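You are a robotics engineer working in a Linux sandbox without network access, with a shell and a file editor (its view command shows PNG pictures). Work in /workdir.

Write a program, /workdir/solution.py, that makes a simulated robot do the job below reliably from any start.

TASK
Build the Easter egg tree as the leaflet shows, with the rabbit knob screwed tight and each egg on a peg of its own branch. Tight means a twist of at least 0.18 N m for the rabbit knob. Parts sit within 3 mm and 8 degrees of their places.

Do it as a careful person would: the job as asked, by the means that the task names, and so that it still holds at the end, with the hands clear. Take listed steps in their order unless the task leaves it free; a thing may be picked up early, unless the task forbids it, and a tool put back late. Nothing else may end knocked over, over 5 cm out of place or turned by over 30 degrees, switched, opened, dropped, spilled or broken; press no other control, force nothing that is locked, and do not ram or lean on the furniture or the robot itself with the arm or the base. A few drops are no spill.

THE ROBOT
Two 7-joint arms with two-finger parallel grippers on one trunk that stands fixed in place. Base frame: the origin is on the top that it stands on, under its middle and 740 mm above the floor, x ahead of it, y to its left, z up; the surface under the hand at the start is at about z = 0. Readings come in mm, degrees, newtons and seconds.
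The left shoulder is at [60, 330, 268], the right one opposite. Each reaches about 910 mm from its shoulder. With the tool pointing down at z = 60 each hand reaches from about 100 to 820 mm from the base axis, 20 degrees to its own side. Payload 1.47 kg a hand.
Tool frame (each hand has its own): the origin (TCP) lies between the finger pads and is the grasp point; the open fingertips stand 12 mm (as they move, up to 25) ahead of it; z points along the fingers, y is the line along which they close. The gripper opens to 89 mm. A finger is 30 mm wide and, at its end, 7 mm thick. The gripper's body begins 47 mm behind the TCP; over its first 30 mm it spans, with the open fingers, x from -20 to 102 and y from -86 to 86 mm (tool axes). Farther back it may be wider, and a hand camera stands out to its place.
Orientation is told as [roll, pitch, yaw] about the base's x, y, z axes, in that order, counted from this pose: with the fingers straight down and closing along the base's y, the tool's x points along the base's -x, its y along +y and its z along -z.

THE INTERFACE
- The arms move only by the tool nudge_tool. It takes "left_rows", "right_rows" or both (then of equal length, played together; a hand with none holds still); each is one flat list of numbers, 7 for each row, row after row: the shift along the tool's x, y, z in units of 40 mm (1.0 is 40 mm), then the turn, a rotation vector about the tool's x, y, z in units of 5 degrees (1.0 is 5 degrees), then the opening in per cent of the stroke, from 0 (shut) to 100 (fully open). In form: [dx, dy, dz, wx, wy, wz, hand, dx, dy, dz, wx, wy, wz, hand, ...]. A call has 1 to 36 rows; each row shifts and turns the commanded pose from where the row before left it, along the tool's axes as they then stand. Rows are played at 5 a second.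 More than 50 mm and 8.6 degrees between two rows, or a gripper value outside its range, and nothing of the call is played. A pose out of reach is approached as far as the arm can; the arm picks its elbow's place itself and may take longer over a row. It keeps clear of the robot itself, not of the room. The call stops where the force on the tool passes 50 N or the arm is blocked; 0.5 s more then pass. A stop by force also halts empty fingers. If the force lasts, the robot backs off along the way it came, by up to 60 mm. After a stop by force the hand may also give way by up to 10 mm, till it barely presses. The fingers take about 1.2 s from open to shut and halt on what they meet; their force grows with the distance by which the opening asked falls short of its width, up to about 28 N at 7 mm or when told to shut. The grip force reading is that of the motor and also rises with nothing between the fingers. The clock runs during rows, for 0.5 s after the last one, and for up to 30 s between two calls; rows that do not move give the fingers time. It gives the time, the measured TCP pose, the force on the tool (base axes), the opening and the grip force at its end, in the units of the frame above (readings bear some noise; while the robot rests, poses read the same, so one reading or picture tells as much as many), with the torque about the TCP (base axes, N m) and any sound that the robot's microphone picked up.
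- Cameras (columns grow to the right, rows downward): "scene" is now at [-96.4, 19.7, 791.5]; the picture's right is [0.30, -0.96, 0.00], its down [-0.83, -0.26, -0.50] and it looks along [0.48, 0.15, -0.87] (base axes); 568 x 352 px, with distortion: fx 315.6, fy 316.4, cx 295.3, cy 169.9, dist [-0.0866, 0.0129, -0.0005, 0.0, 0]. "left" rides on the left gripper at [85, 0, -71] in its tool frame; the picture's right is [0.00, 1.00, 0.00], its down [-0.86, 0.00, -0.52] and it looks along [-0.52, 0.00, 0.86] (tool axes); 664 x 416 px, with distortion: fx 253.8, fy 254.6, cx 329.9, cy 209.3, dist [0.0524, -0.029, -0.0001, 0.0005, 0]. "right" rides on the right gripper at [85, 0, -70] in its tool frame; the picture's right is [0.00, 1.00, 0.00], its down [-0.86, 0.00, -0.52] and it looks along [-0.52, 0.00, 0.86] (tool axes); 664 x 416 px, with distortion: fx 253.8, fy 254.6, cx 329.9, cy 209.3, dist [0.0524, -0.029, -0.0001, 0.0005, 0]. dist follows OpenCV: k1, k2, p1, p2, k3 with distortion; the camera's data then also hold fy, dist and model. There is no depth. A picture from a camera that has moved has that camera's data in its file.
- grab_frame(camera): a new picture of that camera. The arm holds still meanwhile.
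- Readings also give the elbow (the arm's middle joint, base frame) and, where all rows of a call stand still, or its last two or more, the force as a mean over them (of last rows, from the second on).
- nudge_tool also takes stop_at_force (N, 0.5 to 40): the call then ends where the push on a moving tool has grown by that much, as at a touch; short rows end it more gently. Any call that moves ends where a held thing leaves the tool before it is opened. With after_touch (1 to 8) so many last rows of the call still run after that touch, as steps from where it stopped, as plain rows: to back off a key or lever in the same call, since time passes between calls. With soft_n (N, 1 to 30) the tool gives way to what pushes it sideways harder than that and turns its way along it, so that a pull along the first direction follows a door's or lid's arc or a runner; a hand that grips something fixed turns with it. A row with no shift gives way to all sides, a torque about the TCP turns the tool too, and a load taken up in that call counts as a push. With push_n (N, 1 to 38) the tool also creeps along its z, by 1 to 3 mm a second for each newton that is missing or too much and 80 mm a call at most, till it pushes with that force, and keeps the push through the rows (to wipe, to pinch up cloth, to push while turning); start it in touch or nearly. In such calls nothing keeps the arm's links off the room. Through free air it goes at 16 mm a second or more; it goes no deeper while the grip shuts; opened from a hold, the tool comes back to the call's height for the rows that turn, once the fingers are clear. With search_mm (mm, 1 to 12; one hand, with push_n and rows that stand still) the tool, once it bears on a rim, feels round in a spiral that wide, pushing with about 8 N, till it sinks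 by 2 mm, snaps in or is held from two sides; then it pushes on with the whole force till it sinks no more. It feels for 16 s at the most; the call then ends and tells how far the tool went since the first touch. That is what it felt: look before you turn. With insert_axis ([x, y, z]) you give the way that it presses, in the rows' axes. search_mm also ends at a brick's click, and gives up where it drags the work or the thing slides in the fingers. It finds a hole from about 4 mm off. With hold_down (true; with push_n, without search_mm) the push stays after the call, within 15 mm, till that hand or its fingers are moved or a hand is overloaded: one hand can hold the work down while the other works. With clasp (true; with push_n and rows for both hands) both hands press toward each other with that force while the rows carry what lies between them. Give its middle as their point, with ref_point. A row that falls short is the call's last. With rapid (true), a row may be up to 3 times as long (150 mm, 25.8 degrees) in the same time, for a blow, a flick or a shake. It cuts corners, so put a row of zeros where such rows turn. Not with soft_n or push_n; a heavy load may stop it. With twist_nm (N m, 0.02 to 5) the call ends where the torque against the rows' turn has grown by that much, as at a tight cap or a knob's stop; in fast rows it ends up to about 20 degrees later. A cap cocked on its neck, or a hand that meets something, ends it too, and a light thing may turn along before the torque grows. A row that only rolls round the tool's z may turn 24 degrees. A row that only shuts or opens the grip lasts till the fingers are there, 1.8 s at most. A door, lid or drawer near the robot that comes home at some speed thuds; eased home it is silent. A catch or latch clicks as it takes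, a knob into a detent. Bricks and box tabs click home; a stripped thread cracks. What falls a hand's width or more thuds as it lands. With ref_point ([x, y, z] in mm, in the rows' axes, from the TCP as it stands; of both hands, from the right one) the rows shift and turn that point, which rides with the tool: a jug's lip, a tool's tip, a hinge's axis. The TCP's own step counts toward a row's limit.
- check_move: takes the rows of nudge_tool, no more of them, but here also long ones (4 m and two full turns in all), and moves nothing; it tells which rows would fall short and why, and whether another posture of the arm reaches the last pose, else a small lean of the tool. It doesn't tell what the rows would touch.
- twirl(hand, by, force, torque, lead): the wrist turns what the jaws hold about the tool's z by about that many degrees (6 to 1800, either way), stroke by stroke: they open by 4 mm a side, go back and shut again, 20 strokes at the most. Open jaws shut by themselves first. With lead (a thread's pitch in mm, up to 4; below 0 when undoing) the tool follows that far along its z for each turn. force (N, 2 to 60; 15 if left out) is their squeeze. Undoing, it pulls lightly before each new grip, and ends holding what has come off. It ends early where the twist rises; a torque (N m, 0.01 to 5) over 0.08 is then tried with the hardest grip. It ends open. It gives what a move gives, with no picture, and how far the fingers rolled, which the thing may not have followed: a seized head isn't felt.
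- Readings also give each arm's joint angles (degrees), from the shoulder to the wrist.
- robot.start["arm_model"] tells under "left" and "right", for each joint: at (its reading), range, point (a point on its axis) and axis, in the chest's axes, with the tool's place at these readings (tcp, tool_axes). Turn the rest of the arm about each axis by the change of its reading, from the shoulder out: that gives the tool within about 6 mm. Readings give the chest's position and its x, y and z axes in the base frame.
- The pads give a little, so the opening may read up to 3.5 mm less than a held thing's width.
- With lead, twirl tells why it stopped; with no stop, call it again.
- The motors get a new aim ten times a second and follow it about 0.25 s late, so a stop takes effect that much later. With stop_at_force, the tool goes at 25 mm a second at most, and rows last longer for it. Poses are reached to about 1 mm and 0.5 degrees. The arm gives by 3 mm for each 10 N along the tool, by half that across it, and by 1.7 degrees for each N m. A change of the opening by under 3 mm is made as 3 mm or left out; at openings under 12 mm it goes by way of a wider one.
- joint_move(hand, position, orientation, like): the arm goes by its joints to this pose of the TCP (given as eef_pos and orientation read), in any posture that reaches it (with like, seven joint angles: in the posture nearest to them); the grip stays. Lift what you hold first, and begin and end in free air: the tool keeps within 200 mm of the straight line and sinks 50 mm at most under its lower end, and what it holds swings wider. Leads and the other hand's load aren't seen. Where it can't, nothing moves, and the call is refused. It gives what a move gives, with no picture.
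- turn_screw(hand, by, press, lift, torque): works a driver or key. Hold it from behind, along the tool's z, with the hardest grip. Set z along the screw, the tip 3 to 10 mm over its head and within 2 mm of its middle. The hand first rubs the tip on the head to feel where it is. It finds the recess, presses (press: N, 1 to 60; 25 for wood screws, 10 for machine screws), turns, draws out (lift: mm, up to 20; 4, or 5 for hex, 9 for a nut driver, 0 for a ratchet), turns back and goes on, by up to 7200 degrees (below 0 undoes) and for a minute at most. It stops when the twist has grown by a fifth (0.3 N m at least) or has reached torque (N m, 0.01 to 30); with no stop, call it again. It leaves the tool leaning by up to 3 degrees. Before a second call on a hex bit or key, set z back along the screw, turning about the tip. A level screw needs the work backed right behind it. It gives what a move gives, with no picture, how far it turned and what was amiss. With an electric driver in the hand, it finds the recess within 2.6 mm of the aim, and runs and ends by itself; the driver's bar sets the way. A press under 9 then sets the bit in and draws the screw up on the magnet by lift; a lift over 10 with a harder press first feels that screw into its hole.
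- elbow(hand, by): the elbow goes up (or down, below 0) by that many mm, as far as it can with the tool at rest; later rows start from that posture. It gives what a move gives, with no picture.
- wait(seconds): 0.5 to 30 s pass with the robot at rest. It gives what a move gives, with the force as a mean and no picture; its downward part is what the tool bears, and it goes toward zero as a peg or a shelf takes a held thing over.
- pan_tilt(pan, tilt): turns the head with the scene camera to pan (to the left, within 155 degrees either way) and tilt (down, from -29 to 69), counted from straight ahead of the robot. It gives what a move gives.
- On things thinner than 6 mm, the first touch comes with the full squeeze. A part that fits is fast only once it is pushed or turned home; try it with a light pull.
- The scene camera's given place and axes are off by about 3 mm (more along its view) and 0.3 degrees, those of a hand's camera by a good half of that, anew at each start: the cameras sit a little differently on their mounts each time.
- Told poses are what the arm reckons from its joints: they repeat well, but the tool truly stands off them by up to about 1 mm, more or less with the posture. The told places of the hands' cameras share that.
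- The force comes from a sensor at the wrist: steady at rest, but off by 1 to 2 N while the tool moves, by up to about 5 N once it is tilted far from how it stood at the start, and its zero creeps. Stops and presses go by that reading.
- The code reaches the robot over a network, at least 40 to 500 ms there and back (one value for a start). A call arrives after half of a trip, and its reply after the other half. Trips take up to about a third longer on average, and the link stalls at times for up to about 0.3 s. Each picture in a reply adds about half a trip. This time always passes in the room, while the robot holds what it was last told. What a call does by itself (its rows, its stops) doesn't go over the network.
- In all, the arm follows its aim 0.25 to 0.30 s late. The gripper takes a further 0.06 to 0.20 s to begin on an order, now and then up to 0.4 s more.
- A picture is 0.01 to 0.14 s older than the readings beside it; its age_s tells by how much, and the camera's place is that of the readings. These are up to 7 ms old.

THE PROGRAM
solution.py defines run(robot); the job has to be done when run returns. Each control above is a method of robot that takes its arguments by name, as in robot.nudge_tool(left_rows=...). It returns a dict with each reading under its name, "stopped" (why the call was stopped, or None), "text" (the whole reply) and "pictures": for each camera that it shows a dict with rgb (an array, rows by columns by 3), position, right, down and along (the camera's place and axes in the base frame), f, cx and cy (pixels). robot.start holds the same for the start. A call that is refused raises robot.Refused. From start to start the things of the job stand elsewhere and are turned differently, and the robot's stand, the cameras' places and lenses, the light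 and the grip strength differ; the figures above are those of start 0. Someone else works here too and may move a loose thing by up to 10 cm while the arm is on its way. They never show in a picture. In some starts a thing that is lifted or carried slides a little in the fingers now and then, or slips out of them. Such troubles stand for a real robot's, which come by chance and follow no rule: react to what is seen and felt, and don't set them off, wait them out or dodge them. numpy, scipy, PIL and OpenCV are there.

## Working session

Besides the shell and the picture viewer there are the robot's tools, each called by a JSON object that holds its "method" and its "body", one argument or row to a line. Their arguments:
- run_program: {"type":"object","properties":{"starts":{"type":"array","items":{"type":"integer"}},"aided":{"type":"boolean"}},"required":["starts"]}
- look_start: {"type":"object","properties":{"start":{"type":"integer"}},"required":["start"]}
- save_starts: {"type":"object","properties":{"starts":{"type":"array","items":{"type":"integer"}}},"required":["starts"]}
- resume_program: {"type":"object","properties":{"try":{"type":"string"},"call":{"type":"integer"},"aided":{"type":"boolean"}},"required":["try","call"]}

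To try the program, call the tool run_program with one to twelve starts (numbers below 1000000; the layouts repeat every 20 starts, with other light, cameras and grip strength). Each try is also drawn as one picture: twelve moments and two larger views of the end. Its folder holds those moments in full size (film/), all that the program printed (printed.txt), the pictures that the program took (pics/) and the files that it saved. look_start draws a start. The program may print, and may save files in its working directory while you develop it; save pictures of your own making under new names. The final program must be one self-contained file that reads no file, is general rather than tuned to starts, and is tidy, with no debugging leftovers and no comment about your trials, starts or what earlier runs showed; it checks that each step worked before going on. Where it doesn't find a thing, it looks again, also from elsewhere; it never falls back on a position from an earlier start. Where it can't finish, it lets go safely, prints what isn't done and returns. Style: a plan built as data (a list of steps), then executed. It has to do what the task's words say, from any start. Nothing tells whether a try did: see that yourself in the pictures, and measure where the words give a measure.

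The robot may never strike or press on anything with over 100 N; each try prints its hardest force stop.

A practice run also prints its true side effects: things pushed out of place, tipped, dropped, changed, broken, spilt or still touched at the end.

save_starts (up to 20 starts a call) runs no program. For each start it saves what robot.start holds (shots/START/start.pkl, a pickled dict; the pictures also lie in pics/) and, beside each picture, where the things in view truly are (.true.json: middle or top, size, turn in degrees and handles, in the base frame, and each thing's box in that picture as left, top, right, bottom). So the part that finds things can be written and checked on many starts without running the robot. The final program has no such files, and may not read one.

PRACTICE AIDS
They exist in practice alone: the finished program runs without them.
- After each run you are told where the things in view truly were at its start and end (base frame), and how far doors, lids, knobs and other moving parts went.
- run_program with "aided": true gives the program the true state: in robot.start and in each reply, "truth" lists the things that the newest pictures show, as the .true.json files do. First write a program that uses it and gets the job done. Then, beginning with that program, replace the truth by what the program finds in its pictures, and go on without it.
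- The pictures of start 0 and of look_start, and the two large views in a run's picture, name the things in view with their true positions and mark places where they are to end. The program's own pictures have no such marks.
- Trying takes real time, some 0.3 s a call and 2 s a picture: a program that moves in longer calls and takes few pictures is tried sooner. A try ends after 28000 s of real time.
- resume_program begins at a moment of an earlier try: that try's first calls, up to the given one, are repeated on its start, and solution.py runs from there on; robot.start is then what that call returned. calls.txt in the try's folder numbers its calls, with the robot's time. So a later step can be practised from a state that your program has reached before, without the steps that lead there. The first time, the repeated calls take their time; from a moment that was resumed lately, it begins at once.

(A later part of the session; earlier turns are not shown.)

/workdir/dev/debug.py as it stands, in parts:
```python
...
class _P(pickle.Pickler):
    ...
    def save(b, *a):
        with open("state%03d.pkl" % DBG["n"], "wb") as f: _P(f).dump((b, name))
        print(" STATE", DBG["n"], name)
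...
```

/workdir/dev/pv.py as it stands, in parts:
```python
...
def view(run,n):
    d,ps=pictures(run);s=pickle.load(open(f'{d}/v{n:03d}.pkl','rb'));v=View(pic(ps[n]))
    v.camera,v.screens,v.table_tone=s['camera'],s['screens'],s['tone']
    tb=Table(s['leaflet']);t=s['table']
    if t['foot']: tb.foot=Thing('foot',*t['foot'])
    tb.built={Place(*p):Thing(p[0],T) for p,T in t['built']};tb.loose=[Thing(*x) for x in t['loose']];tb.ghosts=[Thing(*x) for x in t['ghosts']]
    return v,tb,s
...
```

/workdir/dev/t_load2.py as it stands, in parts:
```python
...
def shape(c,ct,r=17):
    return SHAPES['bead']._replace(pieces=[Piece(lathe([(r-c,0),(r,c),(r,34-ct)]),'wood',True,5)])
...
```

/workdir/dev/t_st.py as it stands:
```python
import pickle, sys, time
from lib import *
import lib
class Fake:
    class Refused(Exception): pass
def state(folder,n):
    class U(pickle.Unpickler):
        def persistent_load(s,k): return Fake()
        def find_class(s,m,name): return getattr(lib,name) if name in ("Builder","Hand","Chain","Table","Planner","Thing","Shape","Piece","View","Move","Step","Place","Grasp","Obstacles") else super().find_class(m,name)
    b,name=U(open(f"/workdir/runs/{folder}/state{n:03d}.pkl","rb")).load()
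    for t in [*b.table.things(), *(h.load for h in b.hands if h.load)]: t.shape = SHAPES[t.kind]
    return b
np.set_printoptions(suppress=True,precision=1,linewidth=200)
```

View /workdir/runs/044_start162/film.png

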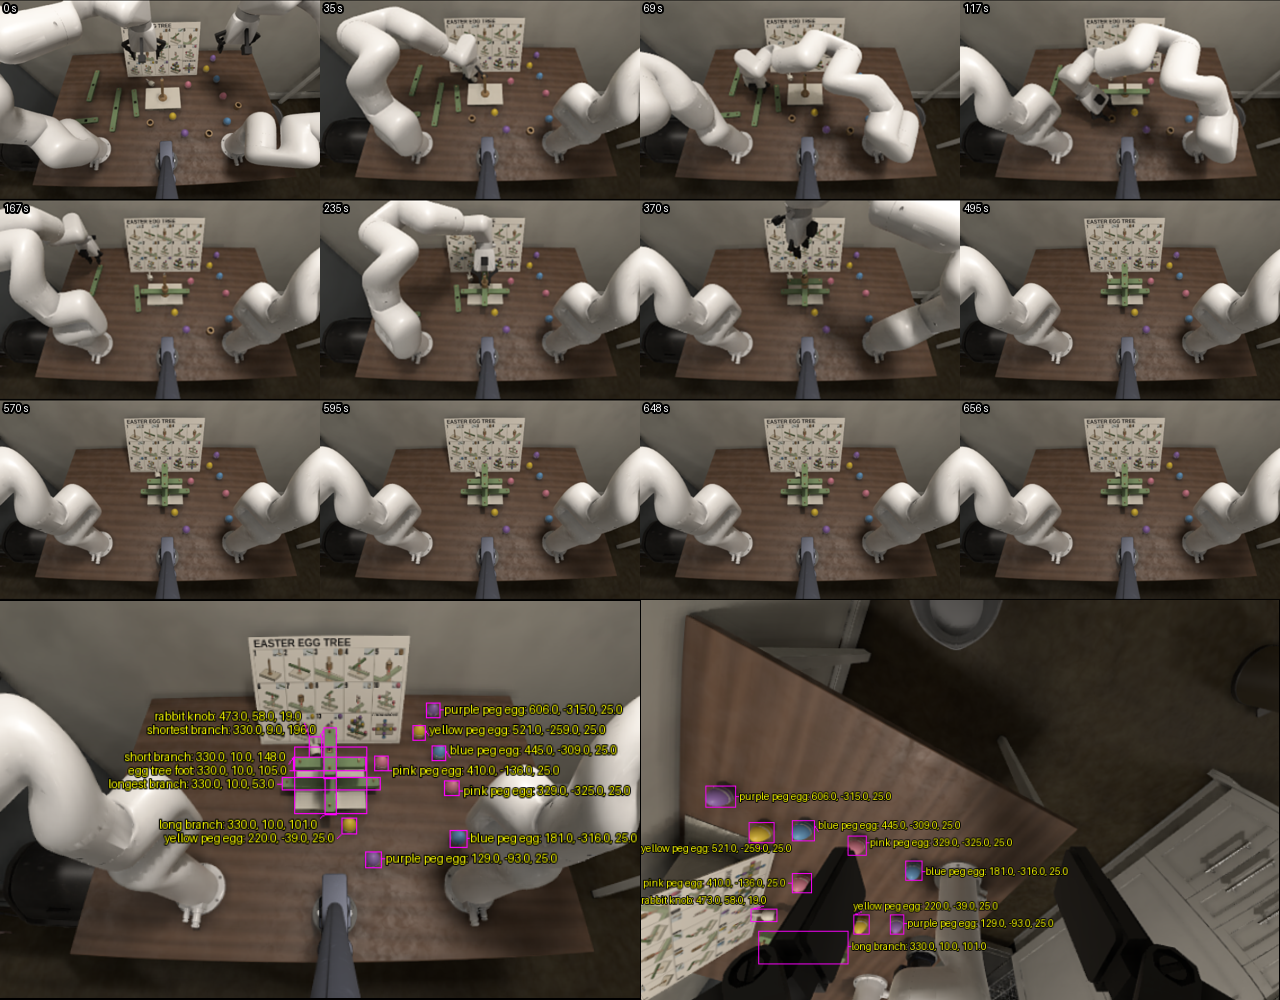

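```bash
cd /workdir/runs/044_start162; sed -n '18,51p;417,461p' log.txt | grep -v "^      lag" | cut -c1-330
```

```text
 PICK #7 t=18 rabbit knob [429.  74.  16.] left c=5.9 off=19 lean=90 roll=-97>-90 J3=0 aside=60 to [505. 327.  35.]
  #8 t=24 joint l n=0  p=[436.2, 82.1, 360.0] o=[0.2, -0.2, 49.4] F=[-0.3, -0.2, 0.1] M=[0.03, -0.03, 0.0] w=88.9 q=[27, -5, 6, 101, 0, 84, -98] 
  #9 t=28 nudge l n=13  p=[436.6, 82.6, 96.6] o=[-0.2, 0.2, 49.6] F=[0.1, 0.2, -0.1] M=[-0.03, 0.02, 0.0] w=46.9 q=[27, 8, 7, 132, -1, 41, -96] 
  #10 t=30 nudge l n=2  p=[436.6, 82.6, 96.7] o=[-0.2, 0.2, 49.6] F=[0.1, 0.1, -0.1] M=[0.0, 0.03, 0.0] w=88.9 q=[27, 8, 7, 132, -1, 41, -96] 
  #11 picture left
   seen short branch 312.1 162.0; rabbit knob 429.5 73.6 lying
  #12 t=32 nudge l n=4  p=[436.9, 82.6, 77.0] o=[-0.2, 0.2, 49.6] F=[0.0, -0.2, -0.2] M=[0.03, 0.01, 0.01] w=47.2 q=[32, 10, 1, 132, 0, 38, -97] 
  #13 t=35 nudge l n=10 {'stop_at_force': 5} p=[436.8, 82.3, 34.6] o=[-0.2, 0.2, 49.6] F=[-0.1, -0.1, 0.0] M=[0.01, 0.0, 0.01] w=47.2 q=[32, 16, 1, 133, 0, 31, -97] 
  #14 t=36 nudge l n=2  p=[436.8, 82.4, 34.6] o=[-0.2, 0.2, 49.3] F=[0.0, -0.4, 0.0] M=[0.06, 0.0, 0.0] w=31.5 q=[32, 16, 1, 133, 0, 31, -98] 
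  #15 t=38 nudge l n=5  p=[437.0, 82.3, 96.7] o=[-0.2, 0.2, 49.3] F=[0.2, -0.3, 0.1] M=[0.05, 0.04, 0.01] w=0.0 q=[32, 8, 2, 131, 0, 41, -98] stopped in row 5 (left hand): the held thing left the tool; the commanded pose is now the measured one
* #15 stopped in row 5 (left hand): the held thing left the tool; the commanded pose is now the measured one
  #16 t=40 nudge l n=2  p=[437.0, 82.3, 96.5] o=[-0.2, 0.2, 49.3] F=[0.1, -0.1, 0.1] M=[0.02, 0.03, 0.0] w=47.2 q=[32, 8, 2, 131, 0, 41, -98] 
Setback in step 'make room': the rabbit knob slipped out of the left hand
 STATE 16 recover
  #17 picture left
   seen short branch 311.8 162.0; longest branch 279.5 265.5
  #18 t=44 nudge l n=13  p=[435.6, 84.5, 359.8] o=[-0.4, 0.2, 49.3] F=[0.0, -0.1, 0.2] M=[0.02, 0.01, 0.01] w=47.2 q=[30, -6, 3, 102, 0, 84, -98] 
  #19 t=47 joint l n=0  p=[274.6, 702.3, 390.1] o=[0.0, -0.2, -119.7] F=[0.2, 0.1, 0.1] M=[0.0, 0.05, 0.01] w=47.2 q=[-56, -8, -4, 99, 0, 89, 1] 
  #20 t=49 pan_t r n=0 {'pan': 0, 'tilt': 62} p=[274.9, -702.8, 389.8] o=[0.2, -0.1, 120.1] F=[0.1, 0.2, -0.2] M=[-0.02, 0.01, 0.0] w=88.9 q=[-58, -8, -2, 99, 0, 89, 0] 
  #21 picture scene
   seen pink egg 326.9 -325.7; pink egg 407.7 -137.9; blue egg 182.4 -317.5; blue egg 443.2 -310.2; yellow egg 219.5 -42.2; yellow egg 518.2 -260.2; purple egg 129.1 -96.9; purple egg 601.6 -317.3; longest branch 279.5 265.5; long branch 437.5 422.7; short branch 311.8 162.0; bead 123.1 -214.5; bead 188.4 76.7; rabbit knob 389.1
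 STATE 21 site_foot
Done: site foot
 STATE 21 make_room
Done: make room
 STATE 21 put_on
 PICK #192 t=499 rabbit knob [448.  99.  16.] left c=3.2 off=18 lean=80 roll=-126>-131 J3=-0 aside=60 to [383. 217.  34.]
  #193 t=504 joint l n=0  p=[450.6, 100.2, 360.4] o=[0.2, -0.2, 23.3] F=[0.9, 0.5, 0.5] M=[-0.08, 0.14, 0.0] w=48.3 q=[29, -5, 1, 100, 0, 84, -126] 
  #194 t=508 nudge l n=13  p=[450.2, 99.3, 95.5] o=[0.0, 10.1, 24.1] F=[0.8, 0.0, 0.6] M=[0.0, 0.13, 0.0] w=48.3 q=[26, 12, 1, 124, 10, 50, -135] 
  #195 t=509 nudge l n=2  p=[450.2, 99.3, 95.5] o=[0.0, 10.1, 24.1] F=[0.8, 0.3, 0.5] M=[-0.04, 0.12, 0.0] w=88.5 q=[26, 12, 1, 124, 10, 50, -135] 
  #196 picture left
   seen rabbit knob 440.2 96.8 lying
  #197 t=512 nudge l n=4  p=[442.4, 97.7, 75.6] o=[0.0, 10.1, 22.6] F=[0.9, 0.1, 0.4] M=[-0.01, 0.13, -0.01] w=47.2 q=[26, 14, 2, 126, 10, 47, -137] 
  #198 t=515 nudge l n=10 {'stop_at_force': 5} p=[443.2, 97.1, 33.8] o=[0.0, 10.1, 22.1] F=[1.0, 0.2, 0.8] M=[-0.03, 0.14, 0.01] w=47.2 q=[29, 19, 0, 127, 12, 41, -139] 
  #199 t=516 nudge l n=2  p=[443.2, 97.0, 33.8] o=[0.0, 10.1, 21.7] F=[1.0, 0.3, 0.8] M=[-0.04, 0.15, 0.0] w=31.5 q=[29, 19, 0, 127, 12, 41, -139] 
  #200 t=518 nudge l n=5  p=[442.9, 97.5, 95.7] o=[-0.1, 10.1, 21.7] F=[0.8, 0.3, 0.7] M=[-0.04, 0.11, 0.0] w=0.0 q=[29, 11, 0, 126, 10, 50, -137] stopped in row 5 (left hand): the held thing left the tool; the commanded pose is now the measured one
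* #200 stopped in row 5 (left hand): the held thing left the tool; the commanded pose is now the measured one
  #201 t=520 nudge l n=2  p=[442.9, 97.4, 95.5] o=[0.0, 10.1, 21.7] F=[1.1, 0.5, 0.4] M=[-0.07, 0.16, 0.0] w=46.9 q=[29, 11, 0, 126, 10, 50, -137] 
Setback in step 'make room': the rabbit knob slipped out of the left hand
 STATE 201 recover
  #202 picture left
   seen 
  #203 t=524 nudge l n=13  p=[442.2, 96.7, 359.3] o=[-0.1, 0.4, 21.9] F=[1.0, -0.1, 0.2] M=[0.01, 0.16, 0.0] w=46.9 q=[29, -6, 2, 102, 0, 84, -127] 
  #204 t=528 joint l n=0  p=[274.3, 702.8, 389.8] o=[0.1, 0.1, -120.1] F=[0.8, -0.7, 0.4] M=[0.07, 0.16, 0.0] w=46.9 q=[-59, -8, -1, 99, 0, 89, 0] 
  #205 t=529 pan_t r n=0 {'pan': 0, 'tilt': 62} p=[274.7, -702.9, 389.6] o=[-0.1, 0.0, 120.3] F=[0.2, 0.1, 0.0] M=[-0.01, 0.02, 0.0] w=88.9 q=[-56, -8, -4, 99, 0, 89, 0] 
  #206 picture scene
   seen pink egg 329.3 -324.5; pink egg 407.7 -137.9; blue egg 181.6 -317.4; blue egg 443.2 -310.2; yellow egg 219.9 -37.9; yellow egg 518.2 -260.2; purple egg 128.8 -92.4; purple egg 601.6 -317.3
  #207 t=532 joint l n=0  p=[382.8, 398.9, 359.9] o=[0.0, 0.0, -168.2] F=[1.0, -0.2, 0.8] M=[0.02, 0.16, 0.0] w=46.9 q=[-12, -28, 0, 122, 0, 86, 0] 
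  #208 picture left
   seen yellow egg 219.9 -37.9; purple egg 128.8 -92.4; pink egg 407.7 -137.9
  #209 t=535 joint l n=0  p=[274.3, 703.2, 390.2] o=[0.2, 0.0, -120.2] F=[0.8, 0.1, 0.4] M=[-0.02, 0.14, 0.01] w=46.9 q=[-59, -8, -1, 99, 0, 89, 0] 
  #210 t=538 joint r n=0  p=[382.5, -399.3, 360.0] o=[0.1, 0.0, 167.9] F=[0.2, 0.0, -0.2] M=[0.01, 0.04, 0.0] w=88.9 q=[-12, -28, 0, 122, 0, 86, 0] 
  #211 picture right
   seen pink egg 407.7 -137.9; pink egg 329.3 -324.5; blue egg 447.1 -308.0; blue egg 181.6 -317.4; yellow egg 523.5 -257.3; yellow egg 219.9 -37.9; rabbit knob 462.7 61.4 lying
 STATE 211 site_foot
Done: site foot
 STATE 211 make_room
Done: make room
 STATE 211 screw_on
  #212 t=544 joint r n=0  p=[276.0, -701.9, 390.3] o=[-0.1, 0.0, 120.3] F=[0.2, 0.1, 0.0] M=[-0.01, 0.03, -0.01] w=88.9 q=[-59, -8, -1, 99, 0, 89, 0] 
  #213 t=546 joint l n=0  p=[450.4, 68.5, 359.9] o=[-0.1, -0.1, 146.4] F=[0.9, 0.0, 0.4] M=[0.0, 0.15, 0.01] w=46.9 q=[20, -1, 13, 97, 0, 85, 0] 
  #214 picture left
   seen pink egg 329.3 -324.5; pink egg 411.2 -137.6; blue egg 181.6 -317.4; purple egg 128.8 -92.4; rabbit knob 459.7 55.4 lying; yellow egg 221.1 -39.5
```

```bash
cd /workdir/dev; cat p2_parts.py | sed -n '1,175p'; cat pv.py
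```

```text
# ---------------------------------------------------------------- the parts

# A convex piece of a part, whose outline can be looked for. Pieces with a tone are
# searched from afar by their colour, which reaches `depth` inward from the outline;
# sharp ones are then measured by their edges. The outline counts only `above` a height.
# A painted piece is a light ring round the part, of which only the near side shows; a hole shows only from over it.
Piece = namedtuple("Piece", "points tone sharp depth above painted hole",
                   defaults=(None, True, 6.0, -1.0, False, False))
# Boxes and balls (x, y, z, radius) both fill the part; `width` is where it is gripped,
# and spins are the turns that leave it the same.
Shape = namedtuple("Shape", "family tone width middle height spins pieces boxes balls")

BRANCH_THICKNESS, PEG_TOP, BEAD_HEIGHT = 14.0, 25.0, 34.0
PLATE_TOP, COLLAR_TOP, POST_TOP, STUD_TOP = 25.0, 40.0, 197.0, 209.0
BRANCH_LENGTHS = {"longest branch": 260.0, "long branch": 218.0, "short branch": 170.0,
                  "shortest branch": 130.0}
EGG_COLOURS = ("pink", "blue", "yellow", "purple")
EGG_PROFILE = [(11.0, 0), (13.9, 3), (16.3, 7), (18.2, 12), (19.1, 17), (19.2, 22), (18.45, 27), (17.1, 32),
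               (15.0, 37), (12.2, 42), (8.7, 46), (4.55, 48.7), (0.0, 50)]
EGG_STRIPES = [(19.2, 17.2), (18.8, 25.25)]
KNOB_PROFILE = [(12.7, 0), (15.9, 4), (15.9, 21), (11.0, 30)]
ALL_ROUND = range(0, 360, 15)


def peg_reach(kind):
    return BRANCH_LENGTHS[kind] / 2 - 15.0


def span(shape, tool):
    """How wide a part is between the fingers, with the tool at that pose in the part's frame."""
    return shape.height if shape.spins is ALL_ROUND and abs(tool[2, 1]) > 0.7 else shape.width


def lying_tilt(shape):
    """How far from upright a round part comes to rest when it falls over; an egg lies with its tip down."""
    return 99 if shape.family == "egg" else 90


def peg_piece(x):
    return Piece(lathe([(2.9, BRANCH_THICKNESS), (2.9, PEG_TOP - 1.2), (1.9, PEG_TOP - 0.2)], (x, 0)))


def branch_shape(kind):
    half, reach = BRANCH_LENGTHS[kind] / 2, peg_reach(kind)
    pieces = [Piece(slab(half, 14, (0, BRANCH_THICKNESS), 6), "green", False, 12),
              Piece(slab(half - 0.2, 13.9, (BRANCH_THICKNESS,), 6)), Piece(slab(7.45, 7.45, (BRANCH_THICKNESS,))),
              peg_piece(reach), peg_piece(-reach)]
    balls = [(x, y, 7, 8) for x in np.linspace(7 - half, half - 7, int(half / 5)) for y in (-6.5, 6.5)]
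    balls += [(x, 0, PEG_TOP - 4, 4.5) for x in (-reach, reach)]
    return Shape("branch", "green", 28.0, 7.0, PEG_TOP, (0, 180), pieces,
                 [box((-half, -14, 0), (half, 14, BRANCH_THICKNESS))], np.array(balls))


def egg_shape(colour):
    boxes = [box((-12, -12, 0), (12, 12, 47)), box((-16.5, -16.5, 7), (16.5, 16.5, 35))]
    pieces = [Piece(lathe(EGG_PROFILE), colour, True, 15, above=19),
              Piece(lathe([(18.6, 26.6)]), colour, False, 15, painted=True),
              *(Piece(lathe([stripe]), painted=True) for stripe in EGG_STRIPES)]
    return Shape("egg", colour, 38.0, 22.0, 50.0, ALL_ROUND, pieces, boxes,
                 np.array([(0, 0, 19.5, 19.5), (0, 0, 35, 15)]))


def bead_shape():
    pieces = [Piece(lathe([(16.1, 0), (17, 0.9), (17, BEAD_HEIGHT - 0.9)]), "wood", True, 5),
              Piece(lathe([(11.15, BEAD_HEIGHT)]), hole=True)]
    balls = [(x, y, z, 10) for x in (-5.5, 5.5) for y in (-5.5, 5.5) for z in (7, 17, 27)]
    return Shape("bead", "wood", 33.0, 17.0, BEAD_HEIGHT, ALL_ROUND, pieces,
                 [box((-15, -15, 0), (15, 15, BEAD_HEIGHT))], np.array(balls))


def knob_shape():
    return Shape("knob", "white", 32.0, 14.0, 59.0, ALL_ROUND, [Piece(lathe(KNOB_PROFILE), "white", True, 12)],
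                 [box((-14, -14, 0), (14, 14, 30)), box((-10, -10, 30), (10, 10, 59))],
                 np.array([(0, 0, 14, 17), (0, 0, 36, 11), (0, 0, 48, 13)]))


def foot_shape():
    post = np.r_[slab(6.9, 6.9, np.arange(COLLAR_TOP, POST_TOP - 6, 12)), slab(6.9, 6.9, (POST_TOP - 3,)),
                 slab(4, 4, (POST_TOP,))]
    pieces = [Piece(slab(95, 65, (0, PLATE_TOP), 1), "white", False, 30), Piece(slab(94.7, 64.7, (PLATE_TOP,), 1)),
              Piece(post), Piece(lathe([(2.8, POST_TOP), (2.8, STUD_TOP - 1), (2, STUD_TOP)]))]
    balls = [(x, y, 12, 14) for x in np.linspace(-84, 84, 11) for y in np.linspace(-54, 54, 8)]
    balls += [(0, 0, 22, 19)] + [(0, 0, z, 9) for z in np.linspace(44, POST_TOP - 6, 19)] + [(0, 0, STUD_TOP - 4, 4)]
    boxes = [box((-95, -65, 0), (95, 65, PLATE_TOP)), box((-18, -18, PLATE_TOP), (18, 18, COLLAR_TOP)),
             box((-7, -7, COLLAR_TOP), (7, 7, POST_TOP - 2)), box((-2.5, -2.5, POST_TOP), (2.5, 2.5, STUD_TOP))]
    return Shape("foot", "white", 14.0, 12.0, STUD_TOP, (0, 180), pieces, boxes, np.array(balls))


# A part's place on the tree. `height` counts from the table, or from the branch that the part
# stands `on`, at one `end` or in the middle; `turn` is a branch's direction from the foot's long side.
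Place = namedtuple("Place", "kind height turn on end", defaults=(0, None, 0))


def tip_height(place):
    """How far above its place a part meets the tip of its stud or peg."""
    return (PEG_TOP if place.on else STUD_TOP) - place.height


def mouth_height(place):
    """How far above its place a part meets what fills its hole: the post, the stud or a peg."""
    return (PEG_TOP if place.on else POST_TOP) - place.height


SHAPES = {**{kind: branch_shape(kind) for kind in BRANCH_LENGTHS},
          **{colour + " egg": egg_shape(colour) for colour in EGG_COLOURS},
          "bead": bead_shape(), "rabbit knob": knob_shape(), "foot": foot_shape()}


class Thing:
    """One part, with its pose; `distance` is how far off the camera was that measured it."""

    def __init__(self, kind, where, distance=0.0, shape=None):
        self.kind, self.shape, self.pose, self.distance = kind, shape or SHAPES[kind], where, distance

    @property
    def middle(self):
        return apply(self.pose, (0, 0, self.shape.middle))

    @property
    def upright(self):
        return self.pose[2, 2] > 0.9

    @property
    def toppled(self):
        return self.shape.family == "branch" and not self.upright

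    @property
    def propped(self):
        """Whether it is a branch that lies on something else than the table."""
        return self.shape.family == "branch" and self.middle[2] > (11 if self.upright else 18)

    @property
    def boxes(self):
        return moved_boxes(self.pose, self.shape.boxes)

    @property
    def balls(self):
        return moved_balls(self.pose, self.shape.balls)


"""view(run, n): the View that the program had at its call n, with the table it knew"""
from t_st import *
import glob, json, re
from PIL import Image
def pic(path):
    d=json.load(open(path[:-4]+'.json'));d['rgb']=np.array(Image.open(path).convert('RGB'));return d
def pictures(run):
    d=sorted(glob.glob('/workdir/runs/'+run+'*'),key=len)[0]
    ns=[int(m[1]) for m in re.finditer(r'#(\d+) picture',open(d+'/log.txt').read())]
    ps=[p for p in sorted(glob.glob(d+'/pics/*.png'),key=lambda p:int(p.split('/')[-1].split('_')[0])) if not p.split('/')[-1].startswith('000')]
    return d,dict(zip(ns,ps))
def view(run,n):
    d,ps=pictures(run);s=pickle.load(open(f'{d}/v{n:03d}.pkl','rb'));v=View(pic(ps[n]))
    v.camera,v.screens,v.table_tone=s['camera'],s['screens'],s['tone']
    tb=Table(s['leaflet']);t=s['table']
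    if t['foot']: tb.foot=Thing('foot',*t['foot'])
    tb.built={Place(*p):Thing(p[0],T) for p,T in t['built']};tb.loose=[Thing(*x) for x in t['loose']];tb.ghosts=[Thing(*x) for x in t['ghosts']]
    return v,tb,s
COL={'table':(90,60,40),'white':(255,255,255),'wood':(255,150,0),'green':(0,200,0),'pink':(255,100,160),'blue':(0,120,255),'yellow':(255,255,0),'purple':(160,0,255)}
def tones(v): return sum(v.tone(k)[...,None]*np.array(c) for k,c in COL.items()).clip(0,255).astype(np.uint8)
def show(run,*ns):
    rows=[]
    for n in ns:
        v,tb,s=view(run,n);a=np.hstack([(255*(v.rgb/255)**.8).astype(np.uint8),tones(v)]);rows.append(np.pad(a,((0,0),(0,1328-a.shape[1]),(0,0))));print(n,s['side'],v.table_tone*100)
    Image.fromarray(np.vstack(rows)).save('/workdir/pics/z.png')
if __name__=='__main__': show(sys.argv[1],*map(int,sys.argv[2:]))
```

```bash
cd /workdir/dev; cat p6_find.py
```

```text
# ---------------------------------------------------------------- finding things

LEAFLET_WIDTH, LEAFLET_LENGTH, LEAFLET_LEAN = 420.0, 305.0, 30.0
# The leaflet stands in the middle of the table's far side; these are counted from its foot.
TABLE_LOW, TABLE_HIGH, WALL = np.array([-560.0, -620.0]), np.array([203.0, 620.0]), 208.0
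FARTHEST, MOST_PATCHES = 1660.0, 40
MAST_BOXES = [box((-52, -52, 0), (52, 52, 110)), box((-120, -28, 110), (30, 28, 390))]

Sighting = namedtuple("Sighting", "thing support colour contrast share")


def find_leaflet(views):
    """The place on the table of the middle of the leaflet's lower edge: a bright sheet on a darker ground."""
    half, slope = LEAFLET_WIDTH / 2, turn((0, LEAFLET_LEAN, 0))
    rim = [((0, y, 6), -Z) for y in np.linspace(-half + 10, half - 10, 16)]
    rim += [((0, side * half, z), side * Y) for side in (-1, 1) for z in np.linspace(15, 130, 8)]
    places = np.array([(x, y, 0.0) for x in range(400, 700, 5) for y in range(-250, 400, 5)])
    score = np.zeros(len(places))
    for view in views:
        inner, outer = (view.project(places[:, None] + np.array([p + step * n for p, n in rim]) @ slope.T)
                        for step in (-5, 8))
        seen = ((inner > 0) & (inner < view.size - 1)).all(-1)
        step = view.sample(view.light, inner) - view.sample(view.light, outer)
        score += ((np.clip(step, -0.2, 0.6) - 0.1) * seen).sum(1)
    return places[score.argmax()] if score.max() > 6 else None


def table_tone(view):
    grid = np.array([(x, y, 0.0) for x in np.linspace(130, 480, 16) for y in np.linspace(-430, 430, 36)])
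    return np.median(view.sample(view.chroma, view.project(grid[view.shows(grid)])), axis=0)


def lying(shape, position, direction):
    """The pose of a round part that lies on its side at a position on the ground, its top toward a heading."""
    middle = np.add(position, (0, 0, shape.width / 2))
    return spun(direction, middle) @ pose(axes=turn((0, lying_tilt(shape), 0))) @ pose((0, 0, -shape.middle))


def rolled(flat, roll):
    """The pose of a branch that has rolled over from a flat pose: onto its side, or farther onto its pegs."""
    return flat @ pose((0, 0, 14.3), turn((roll, 0, 0))) @ pose((0, 0, -BRANCH_THICKNESS / 2))


def foot_guess(view, mask):
    """The pose at which the foot's plate takes in the most white within a mask, and leaves the least round it."""
    grid = np.stack(np.meshgrid(np.arange(0, 800, 4), np.arange(-700, 700, 4), PLATE_TOP - 5), -1)[:, :, 0]
    white = view.sample(view.tone("white") * mask, view.project(grid))
    offsets = np.stack(np.meshgrid(np.arange(-140, 141, 4), np.arange(-140, 141, 4), 0), -1)[:, :, 0]
    gaps = box_gaps(offsets, [(spun(degrees), SHAPES["foot"].boxes[0][1]) for degrees in range(0, 180, 4)])
    scores = np.array([cv2.filter2D(white, -1, (gap < 0) - 2.0 * ((gap > 8) & (gap < 28))) for gap in gaps])
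    k, row, column = np.unravel_index(scores.argmax(), scores.shape)
    return spun(4 * k, grid[row, column] * (1, 1, 0))


def main_strip(spots, width):
    """The spots within the straight strip of that width which holds the most of them."""
    across = (spots @ np.array([turn((0, 0, degrees))[:2, 0] for degrees in range(0, 180, 3)]).T).T
    strips = (np.abs(across[:, ::10, None] - across[:, None]) < width / 2).reshape(-1, len(spots))
    return spots[strips[strips.sum(1).argmax()]]


def branch_guesses(shape, spots, ground):
    """Level poses of a branch that may cover these spots, by itself or together with another one that it touches."""
    length, width = 2 * shape.boxes[0][1][:2]
    tangled = min(cv2.minAreaRect(spots)[1]) > 2 * width
    centre, sides, direction = cv2.minAreaRect(main_strip(spots, 1.5 * width) if tangled else spots)
    excess, middle = max(sides) - length, spun(direction + 90 * (sides[1] > sides[0]), (*centre, ground))
    if not -25 < excess < (50 if tangled else 30) or min(sides) < 0.4 * width:
        return []
    return [middle @ pose((share * excess, 0, 0)) for share in ((0, 0.5, -0.5) if tangled else (0,))]


def guesses(view, shape, pixels, ground):
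    """Poses of the shape that a patch of its colour may stand for, the likeliest first."""
    spots, higher = (view.on_level(pixels, ground + shape.middle + up)[:, :2].astype(np.float32) for up in (0, 12))
    if shape.family == "branch":
        flat, raised = branch_guesses(shape, spots, ground), branch_guesses(shape, higher, ground + 12)
        raised = [T @ pose(axes=turn((0, slope, 0))) for T in raised for slope in (0, 7, -7)]
        return [*flat, *(rolled(T, roll) for T in flat for roll in (90, -90, 125, -125)),
                *raised, *(rolled(T, roll) for T in raised for roll in (90, -90))]
    _, sides, edge = cv2.minAreaRect(spots)
    if max(sides) > 150 or min(sides) < 0.45 * shape.width:
        return []
    centre = np.r_[view.on_level(pixels.mean(0, keepdims=True), ground + shape.middle)[0, :2], ground]
    axis = edge if shape.family == "bead" else heading(np.linalg.eigh(np.cov(spots.T))[1][:, 1])
    on_side = [lying(shape, centre, axis + k) for k in (0, 180, 90, 270)]
    return [*on_side, pose(centre)] if shape.family == "knob" else [pose(centre), *on_side]


def measure(thing, view, other_boxes, reach=10.0):
    """Fits a thing to one view; only a propped one may change its height and its slope."""
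    shape, free, frame = thing.shape, 4 * thing.propped, spun(heading(thing.pose[:3, 0]))
    spin = 8 if shape.spins is not ALL_ROUND else 0 if thing.upright else 25
    found = fit(view.seen_from(frame), inverse(frame) @ thing.pose, shape, (reach, reach, free, 0, free, spin),
                moved_boxes(inverse(frame), other_boxes), reach)
    seen = Thing(thing.kind, frame @ found.pose, float(np.sum((view.eye - thing.middle) ** 2) / view.eye[2]))
    if free and seen.upright and not seen.propped:
        flat = spun(heading(seen.pose[:3, 0]), seen.middle * (1, 1, 0))
        return measure(Thing(thing.kind, flat), view, other_boxes, reach)
    return Sighting(seen, found.support, *colour_match(view, seen.pose, shape, other_boxes))


def whole_branch(view, branch, other_boxes):
    """Whether the view shows how long a branch is: by its hole and one end if it lies flat, else by both ends."""
    past_end = (BRANCH_LENGTHS[branch.kind] / 2 + 9) * branch.pose[:3, 0]
    beyond = branch.middle + np.array([end * past_end + up * Z for end in (-1, 1) for up in (-6, 7)])
    middle = apply(branch.pose, [(x, 0, BRANCH_THICKNESS) for x in (0, -15, 15)])
    hole, *wood = view.sample(view.light, view.project(middle))
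    bare = view.shows(beyond, other_boxes) & (view.sample(view.tone("green"), view.project(beyond)) < 0.5)
    ends = bare.reshape(2, 2).any(1)
    return ends.any() and hole < min(wood) - 0.12 if branch.upright else ends.all()


def ears_shown(view, knob, pixels):
    """How surely a patch shows ears beside the knob's body, at the end where they belong."""
    body, ears = (covers(view, [b], pixels) for b in knob.boxes)
    return min(1.0, 12 * (ears & ~body).mean())


def pegs_shown(view, branch):
    """How surely there is bare wood where the branch's pegs belong."""
    pegs = apply(branch.pose, [(end * peg_reach(branch.kind), 0, z) for end in (1, -1) for z in (18, 22)])
    return view.sample(view.tone("wood"), view.project(pegs)).mean()


def covers(view, boxes, pixels):
    """Which of the pixels lie on the boxes as the view shows them."""
    if not boxes or not pixels.size:
        return np.zeros(len(pixels), bool)
    margin = 2 + 1 / view.pixels_per_mm(boxes[0][0][:3, 3])
    return crosses(view.eye + 2000 * view.rays(pixels), view.eye, [(middle, half + margin) for middle, half in boxes])


def patches(view, pixels, boxes=(), bridge=1):
    """The patches that some pixels make beside the boxes, the largest first; gaps of `bridge` pixels are closed."""
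    pixels = pixels[~covers(view, boxes, pixels)]
    mask = np.zeros(view.light.shape, np.uint8)
    mask[pixels[:, 1], pixels[:, 0]] = 1
    for operation, size in ((cv2.MORPH_CLOSE, bridge), (cv2.MORPH_OPEN, 3)):
        mask = cv2.morphologyEx(mask, operation, np.ones((size, size), np.uint8))
    _, labels, stats, _ = cv2.connectedComponentsWithStats(mask, connectivity=4)
    large = [label for label, area in enumerate(stats[:, cv2.CC_STAT_AREA]) if label and area >= 25]
    return sorted((np.argwhere(labels == label)[:, ::-1] for label in large), key=len, reverse=True)


def convincing(seen, support=0.45):
    return seen.support > support and seen.contrast > 0.45


def identify(view, tone, pixels, ground, other_boxes, expected):
    """The part that explains a patch of colour best, if any does and enough of it shows.

    Agreeing with an earlier view counts in favour; a part that has fallen over needs stronger signs.
    """
    trials = []
    for region in (pixels, *(pixels[covers(view, old.boxes, pixels)] for old in expected)):
        trials = trials or [Thing(kind, T) for kind, shape in SHAPES.items() if shape.tone == tone and kind != "foot"
                            for T in guesses(view, shape, region, ground)]
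    best, best_score = None, 0.0
    for trial in (*expected, *trials):
        seen, family = measure(trial, view, other_boxes), trial.shape.family
        familiar = any(alike(old, seen.thing) for old in expected)
        fallen = family != "knob" and (seen.thing.propped or not trial.upright)
        covered = covers(view, seen.thing.boxes, pixels[::4]).mean()
        doubtful = fallen and not familiar and (family == "branch" or seen.contrast < 0.9)
        if covered < 0.1 or not convincing(seen, 0.65 if doubtful else 0.45):
            continue
        score = seen.support + seen.contrast + 2 * covered + 0.3 * familiar
        score -= fallen * (0.1 + seen.thing.distance / 1000)
        if family == "knob":
            score += 0.6 * ears_shown(view, seen.thing, pixels) - 0.1 * trial.upright
        elif family == "branch":
            score += 0.5 * pegs_shown(view, seen.thing) - 0.4
        if score > best_score:
            best, best_score = seen, score
        if score > 3.6 and family != "knob":
            break
    if best and tone == "green":
        known = any(alike(old, best.thing) for old in expected) or whole_branch(view, best.thing, other_boxes)
        return best if best.share >= 0.8 and known else None
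    return best if best and best.share >= 0.6 else None


class Table:
    """What is known of the table: the leaflet, the foot, the parts built onto it and the loose parts.

    `ghosts` are parts that seemed to be there from afar, but were not on a closer look.
    """

    def __init__(self, leaflet):
        self.leaflet = leaflet
        half = LEAFLET_WIDTH / 2 + 4
        self.fixtures = [*moved_boxes(pose(leaflet, turn((0, LEAFLET_LEAN, 0))),
                                      [box((-3, -half, -60), (140, half, LEAFLET_LENGTH + 4))]),
                         box((leaflet[0] + WALL, -2000, -100), (leaflet[0] + WALL + 500, 2000, 1500))]
        self.foot, self.built, self.loose, self.ghosts = None, {}, [], []

    @property
    def tree(self):
        return [self.foot, *self.built.values()] if self.foot else []

    def things(self, but=None):
        return [thing for thing in (*self.tree, *self.loose) if thing is not but]

    def boxes(self, but=None):
        return [self.fixtures[0], *(b for thing in self.things(but) for b in thing.boxes)]

    def tree_boxes(self, tone):
        """The boxes of the post, and of what else on the tree has that colour."""
        post = self.foot.boxes[1:] if self.foot else []
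        return [*(b for thing in self.tree if thing.shape.tone == tone for b in thing.boxes), *post]

    def inset(self, points):
        """How far inside the table's edges the points lie."""
        offset = np.asarray(points)[..., :2] - self.leaflet[:2]
        return np.minimum(offset - TABLE_LOW, TABLE_HIGH - offset).min(-1)

    def ground(self, point):
        """The height of what a part at this point would rest on: the foot's plate or the table."""
        return PLATE_TOP if self.foot and box_gaps(point * (1, 1, 0) + Z, self.foot.boxes[:1])[0] < 0 else 0.0

    def move_tree(self, foot):
        """Takes a new measurement of the foot, and the parts built onto it along with it."""
        found = foot.pose if angle(foot.pose[:3, 0], self.foot.pose[:3, 0]) < 90 else foot.pose @ spun(180)
        for thing in self.built.values():
            thing.pose = found @ inverse(self.foot.pose) @ thing.pose
        self.foot.pose, self.foot.distance = found, foot.distance

    def carrier(self, place):
        return next(thing for thing in self.built.values() if thing.kind == place.on)

    def target(self, place):
        if place.on:
            return self.carrier(place).pose @ pose((place.end * peg_reach(place.on), 0, place.height))
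        return self.foot.pose @ spun(place.turn, (0, 0, place.height))

    def add(self, place):
        self.built[place] = Thing(place.kind, self.target(place))

    def forget(self, thing):
        self.loose = [other for other in self.loose if other is not thing]
        self.ghosts.append(thing)

    def impossible(self, thing):
        """Whether a part would have to be inside the foot, or lie inside a standing part."""
        solid = self.tree[:1] if thing.upright else [other for other in self.things(but=thing) if other.upright]
        return any(overlap(thing, other) for other in solid)

    def neighbours(self, things):
        """The loose parts that lie close to these, the closest first."""
        others = [other for other in self.loose if other not in things]
        gaps = [min(gap_between(other, thing) for thing in things) for other in others]
        return [others[k] for k in np.argsort(gaps) if gaps[k] < 60]

    def open_ground(self, view):
        """The mask of the pixels that look onto the table's top with no fixture or arm before it."""
        grid = np.dstack(np.meshgrid(*(np.arange(1.5, length, 4) for length in view.size)))
        spots = view.on_level(grid.reshape(-1, 2), 18)
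        free = (self.inset(spots) > 5) & view.shows(spots, self.fixtures[:1], margin=2)
        return cv2.resize(free.reshape(grid.shape[:2]).astype(np.uint8), view.size, interpolation=cv2.INTER_NEAREST)

    def observe_foot(self, view, ground):
        """Brings the foot up to date from a view; the parts built onto it hide some of it."""
        shape, support = SHAPES["foot"], 0.45
        if self.foot:
            riding = [b for thing in self.built.values() for b in moved_boxes(inverse(self.foot.pose), thing.boxes)]
            shape = shape._replace(boxes=shape.boxes + riding)
            seen = measure(Thing("foot", self.foot.pose, shape=shape), view, self.fixtures[:1])
            news = seen.thing.distance < self.foot.distance or not alike(seen.thing, self.foot)
            if convincing(seen, 0.7) and seen.share > 0.8 and news:
                self.move_tree(seen.thing)
            if convincing(seen, 0.7) or seen.share < 0.4:
                return
            support = max(support, seen.support + 0.15)
        seen = measure(Thing("foot", foot_guess(view, ground), shape=shape), view, self.fixtures[:1])
        if convincing(seen, support) and seen.share > 0.8:
            self.foot = self.foot or seen.thing
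            self.move_tree(seen.thing)

    def sightings(self, view, ground, near, radius):
        """The loose parts that a view shows on the open ground, within a radius of a point."""
        found = []
        for tone in (*EGG_COLOURS, "green", "white", "wood"):
            pixels, bridge = np.argwhere(ground & (view.tone(tone) > 0.5))[:, ::-1], 7 if tone in EGG_COLOURS else 1
            queue = patches(view, pixels, self.tree_boxes(tone), bridge)
            for patch in itertools.islice(queue, MOST_PATCHES):
                sample = patch[::1 + len(patch) // 600].astype(float)
                middle = view.on_level(sample, 18).mean(0)
                if len(patch) < 200 * view.pixels_per_mm(middle) ** 2 or np.linalg.norm((middle - near)[:2]) > radius:
                    continue
                screens = [self.fixtures[0], *(b for thing in (*self.tree, *found) for b in thing.boxes)]
                expected = [thing for thing in self.loose
                            if thing.shape.tone == tone and covers(view, thing.boxes, sample).mean() > 0.15]
                level = self.ground(view.on_level(sample, PLATE_TOP + 12).mean(0))
                seen = identify(view, tone, sample, level, screens, expected)
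                if seen and seen.thing.distance < FARTHEST:
                    found.append(seen.thing)
                    rest = patches(view, patch, seen.thing.boxes, bridge)
                    queue += [np.concatenate(rest), *rest] if tone == "green" and len(rest) > 1 else rest
        return [thing for thing in found
                if not any(alike(ghost, thing) and thing.distance > ghost.distance - 50 for ghost in self.ghosts)]

    def observe(self, view, near=np.zeros(3), radius=2000.0):
        """Brings the loose parts up to date from a view, and returns those that it shows."""
        shown, ground = [], self.open_ground(view)
        self.observe_foot(view, ground)
        for thing in self.sightings(view, ground, near, radius):
            same = [old for old in self.loose if old.shape.tone == thing.shape.tone and overlap(old, thing)
                    and (old.kind == thing.kind or (old not in shown and parallel(old, thing)))]
            self.ghosts += [old for old in same if old.distance > thing.distance + 100 and not alike(old, thing)]
            if same and thing.distance > same[0].distance + 100 and alike(same[0], thing):
                thing = same[0]
            self.loose = [old for old in self.loose if old not in same] + [thing]
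            shown.append(thing)
        self.loose = [thing for thing in self.loose if not self.impossible(thing)]
        for thing in [t for t in self.loose if t not in shown and np.linalg.norm((t.middle - near)[:2]) < radius]:
            seen = measure(thing, view, self.boxes(but=thing))
            if seen.share > 0.4 and convincing(seen, 0.5):
                if seen.thing.distance < thing.distance + 100:
                    thing.pose, thing.distance = seen.thing.pose, seen.thing.distance
                shown.append(thing)
            elif seen.share > 0.5 and seen.contrast < 0.25:
                self.loose.remove(thing)
        return shown


def gap_between(a, b):
    return (cdist(a.balls[:, :3], b.balls[:, :3]) - a.balls[:, 3:] - b.balls[:, 3]).min()


def overlap(a, b):
    """Whether two measurements put their parts in the same space."""
    return gap_between(a, b) < -7


def parallel(a, b):
    return abs(a.pose[:3, 0] @ b.pose[:3, 0]) > 0.95


def alike(a, b):
    """Whether two measurements agree, as well as they can from where they were taken."""
    return (a.kind == b.kind and angle(a.pose[:3, 2], b.pose[:3, 2]) < 20
            and np.linalg.norm((a.middle - b.middle)[:2]) < 2 + 0.015 * max(a.distance, b.distance))
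```

```bash
cd /workdir/dev; python3 - <<'EOF'
from pv import *
rows=[]
for n in (11,17,21,196,202,214):
    v,tb,s=view('044_start162',n)
    a=(255*(v.rgb/255)**.8).astype(np.uint8)
    a=np.pad(a,((0,416-a.shape[0]),(0,664-a.shape[1]),(0,0)))
    rows.append(a)
Image.fromarray(np.vstack([np.hstack(rows[k:k+2]) for k in (0,2,4)])).save('/workdir/pics/z.png')
EOF
cd ../runs; grep -h "PICK.*rabbit knob.*lean=\(90\|80\|-90\|-80\|100\|-100\|70\|-70\)" 03[0-9]*/log.txt 04*/log.txt | wc -l; for f in 02[6-9]*/log.txt 03[0-9]*/log.txt 04*/log.txt; do awk -v f=$f '/ PICK /{if(p)print f, p, r; p=""; r="ok"} / PICK .*rabbit knob/{p=$2" "$(NF-11)" "$(NF-10)" "$(NF-9)" "$(NF-8)" "$(NF-7)} /^Setback/{if(r=="ok")r=$0} END{if(p)print f,p,r}' $f; done | grep -v "lean=-0\|lean=0" | sed 's/.*lean=\(-\?[0-9]*\)/\1/; s/roll[^ ]*//; s/J3[^ ]*//; s/Setback in step [^:]*://' | sort | uniq -c
```

```text
17
      3 -15  ok
      2 -55   the rabbit knob is not where it was seen
      1 -55   there is no room to take the rabbit knob
      1 -55  joint_move was refused: it found no way there; nothing moved
     18 -55  ok
      1 -55  the fingers did not close on the rabbit knob
      5 -55  the rabbit knob is not where it was seen
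      2 -55  the rabbit knob slipped out of the left hand
      1 -55  the rabbit knob slipped out of the right hand
      1 -55  there is no clear way for the right hand
     24 -55 ok
      1 -60   there is no clear way for the right hand
      4 -60  ok
      1 -60  the rabbit knob slipped out of the left hand
      6 -60 ok
      1 -65  ok
      2 -65  the rabbit knob lies otherwise than it seemed
      2 -65  there is no clear way for the left hand
      4 -65 ok
      1 -90  ok
      1 15  ok
      1 15  the rabbit knob is not where it was seen
      1 30   the rabbit knob is not where it was seen
      1 30  there is no clear way for the right hand
      1 30 ok
      2 35   there is no clear way for the left hand
      1 35  ok
      5 35 ok
      1 80  the rabbit knob slipped out of the left hand
      1 80 ok
      1 90   the rabbit knob lies otherwise than it seemed
      1 90  ok
      1 90  the fingers did not close on the rabbit knob
      1 90  the rabbit knob slipped out of the left hand
     17 90 ok
```

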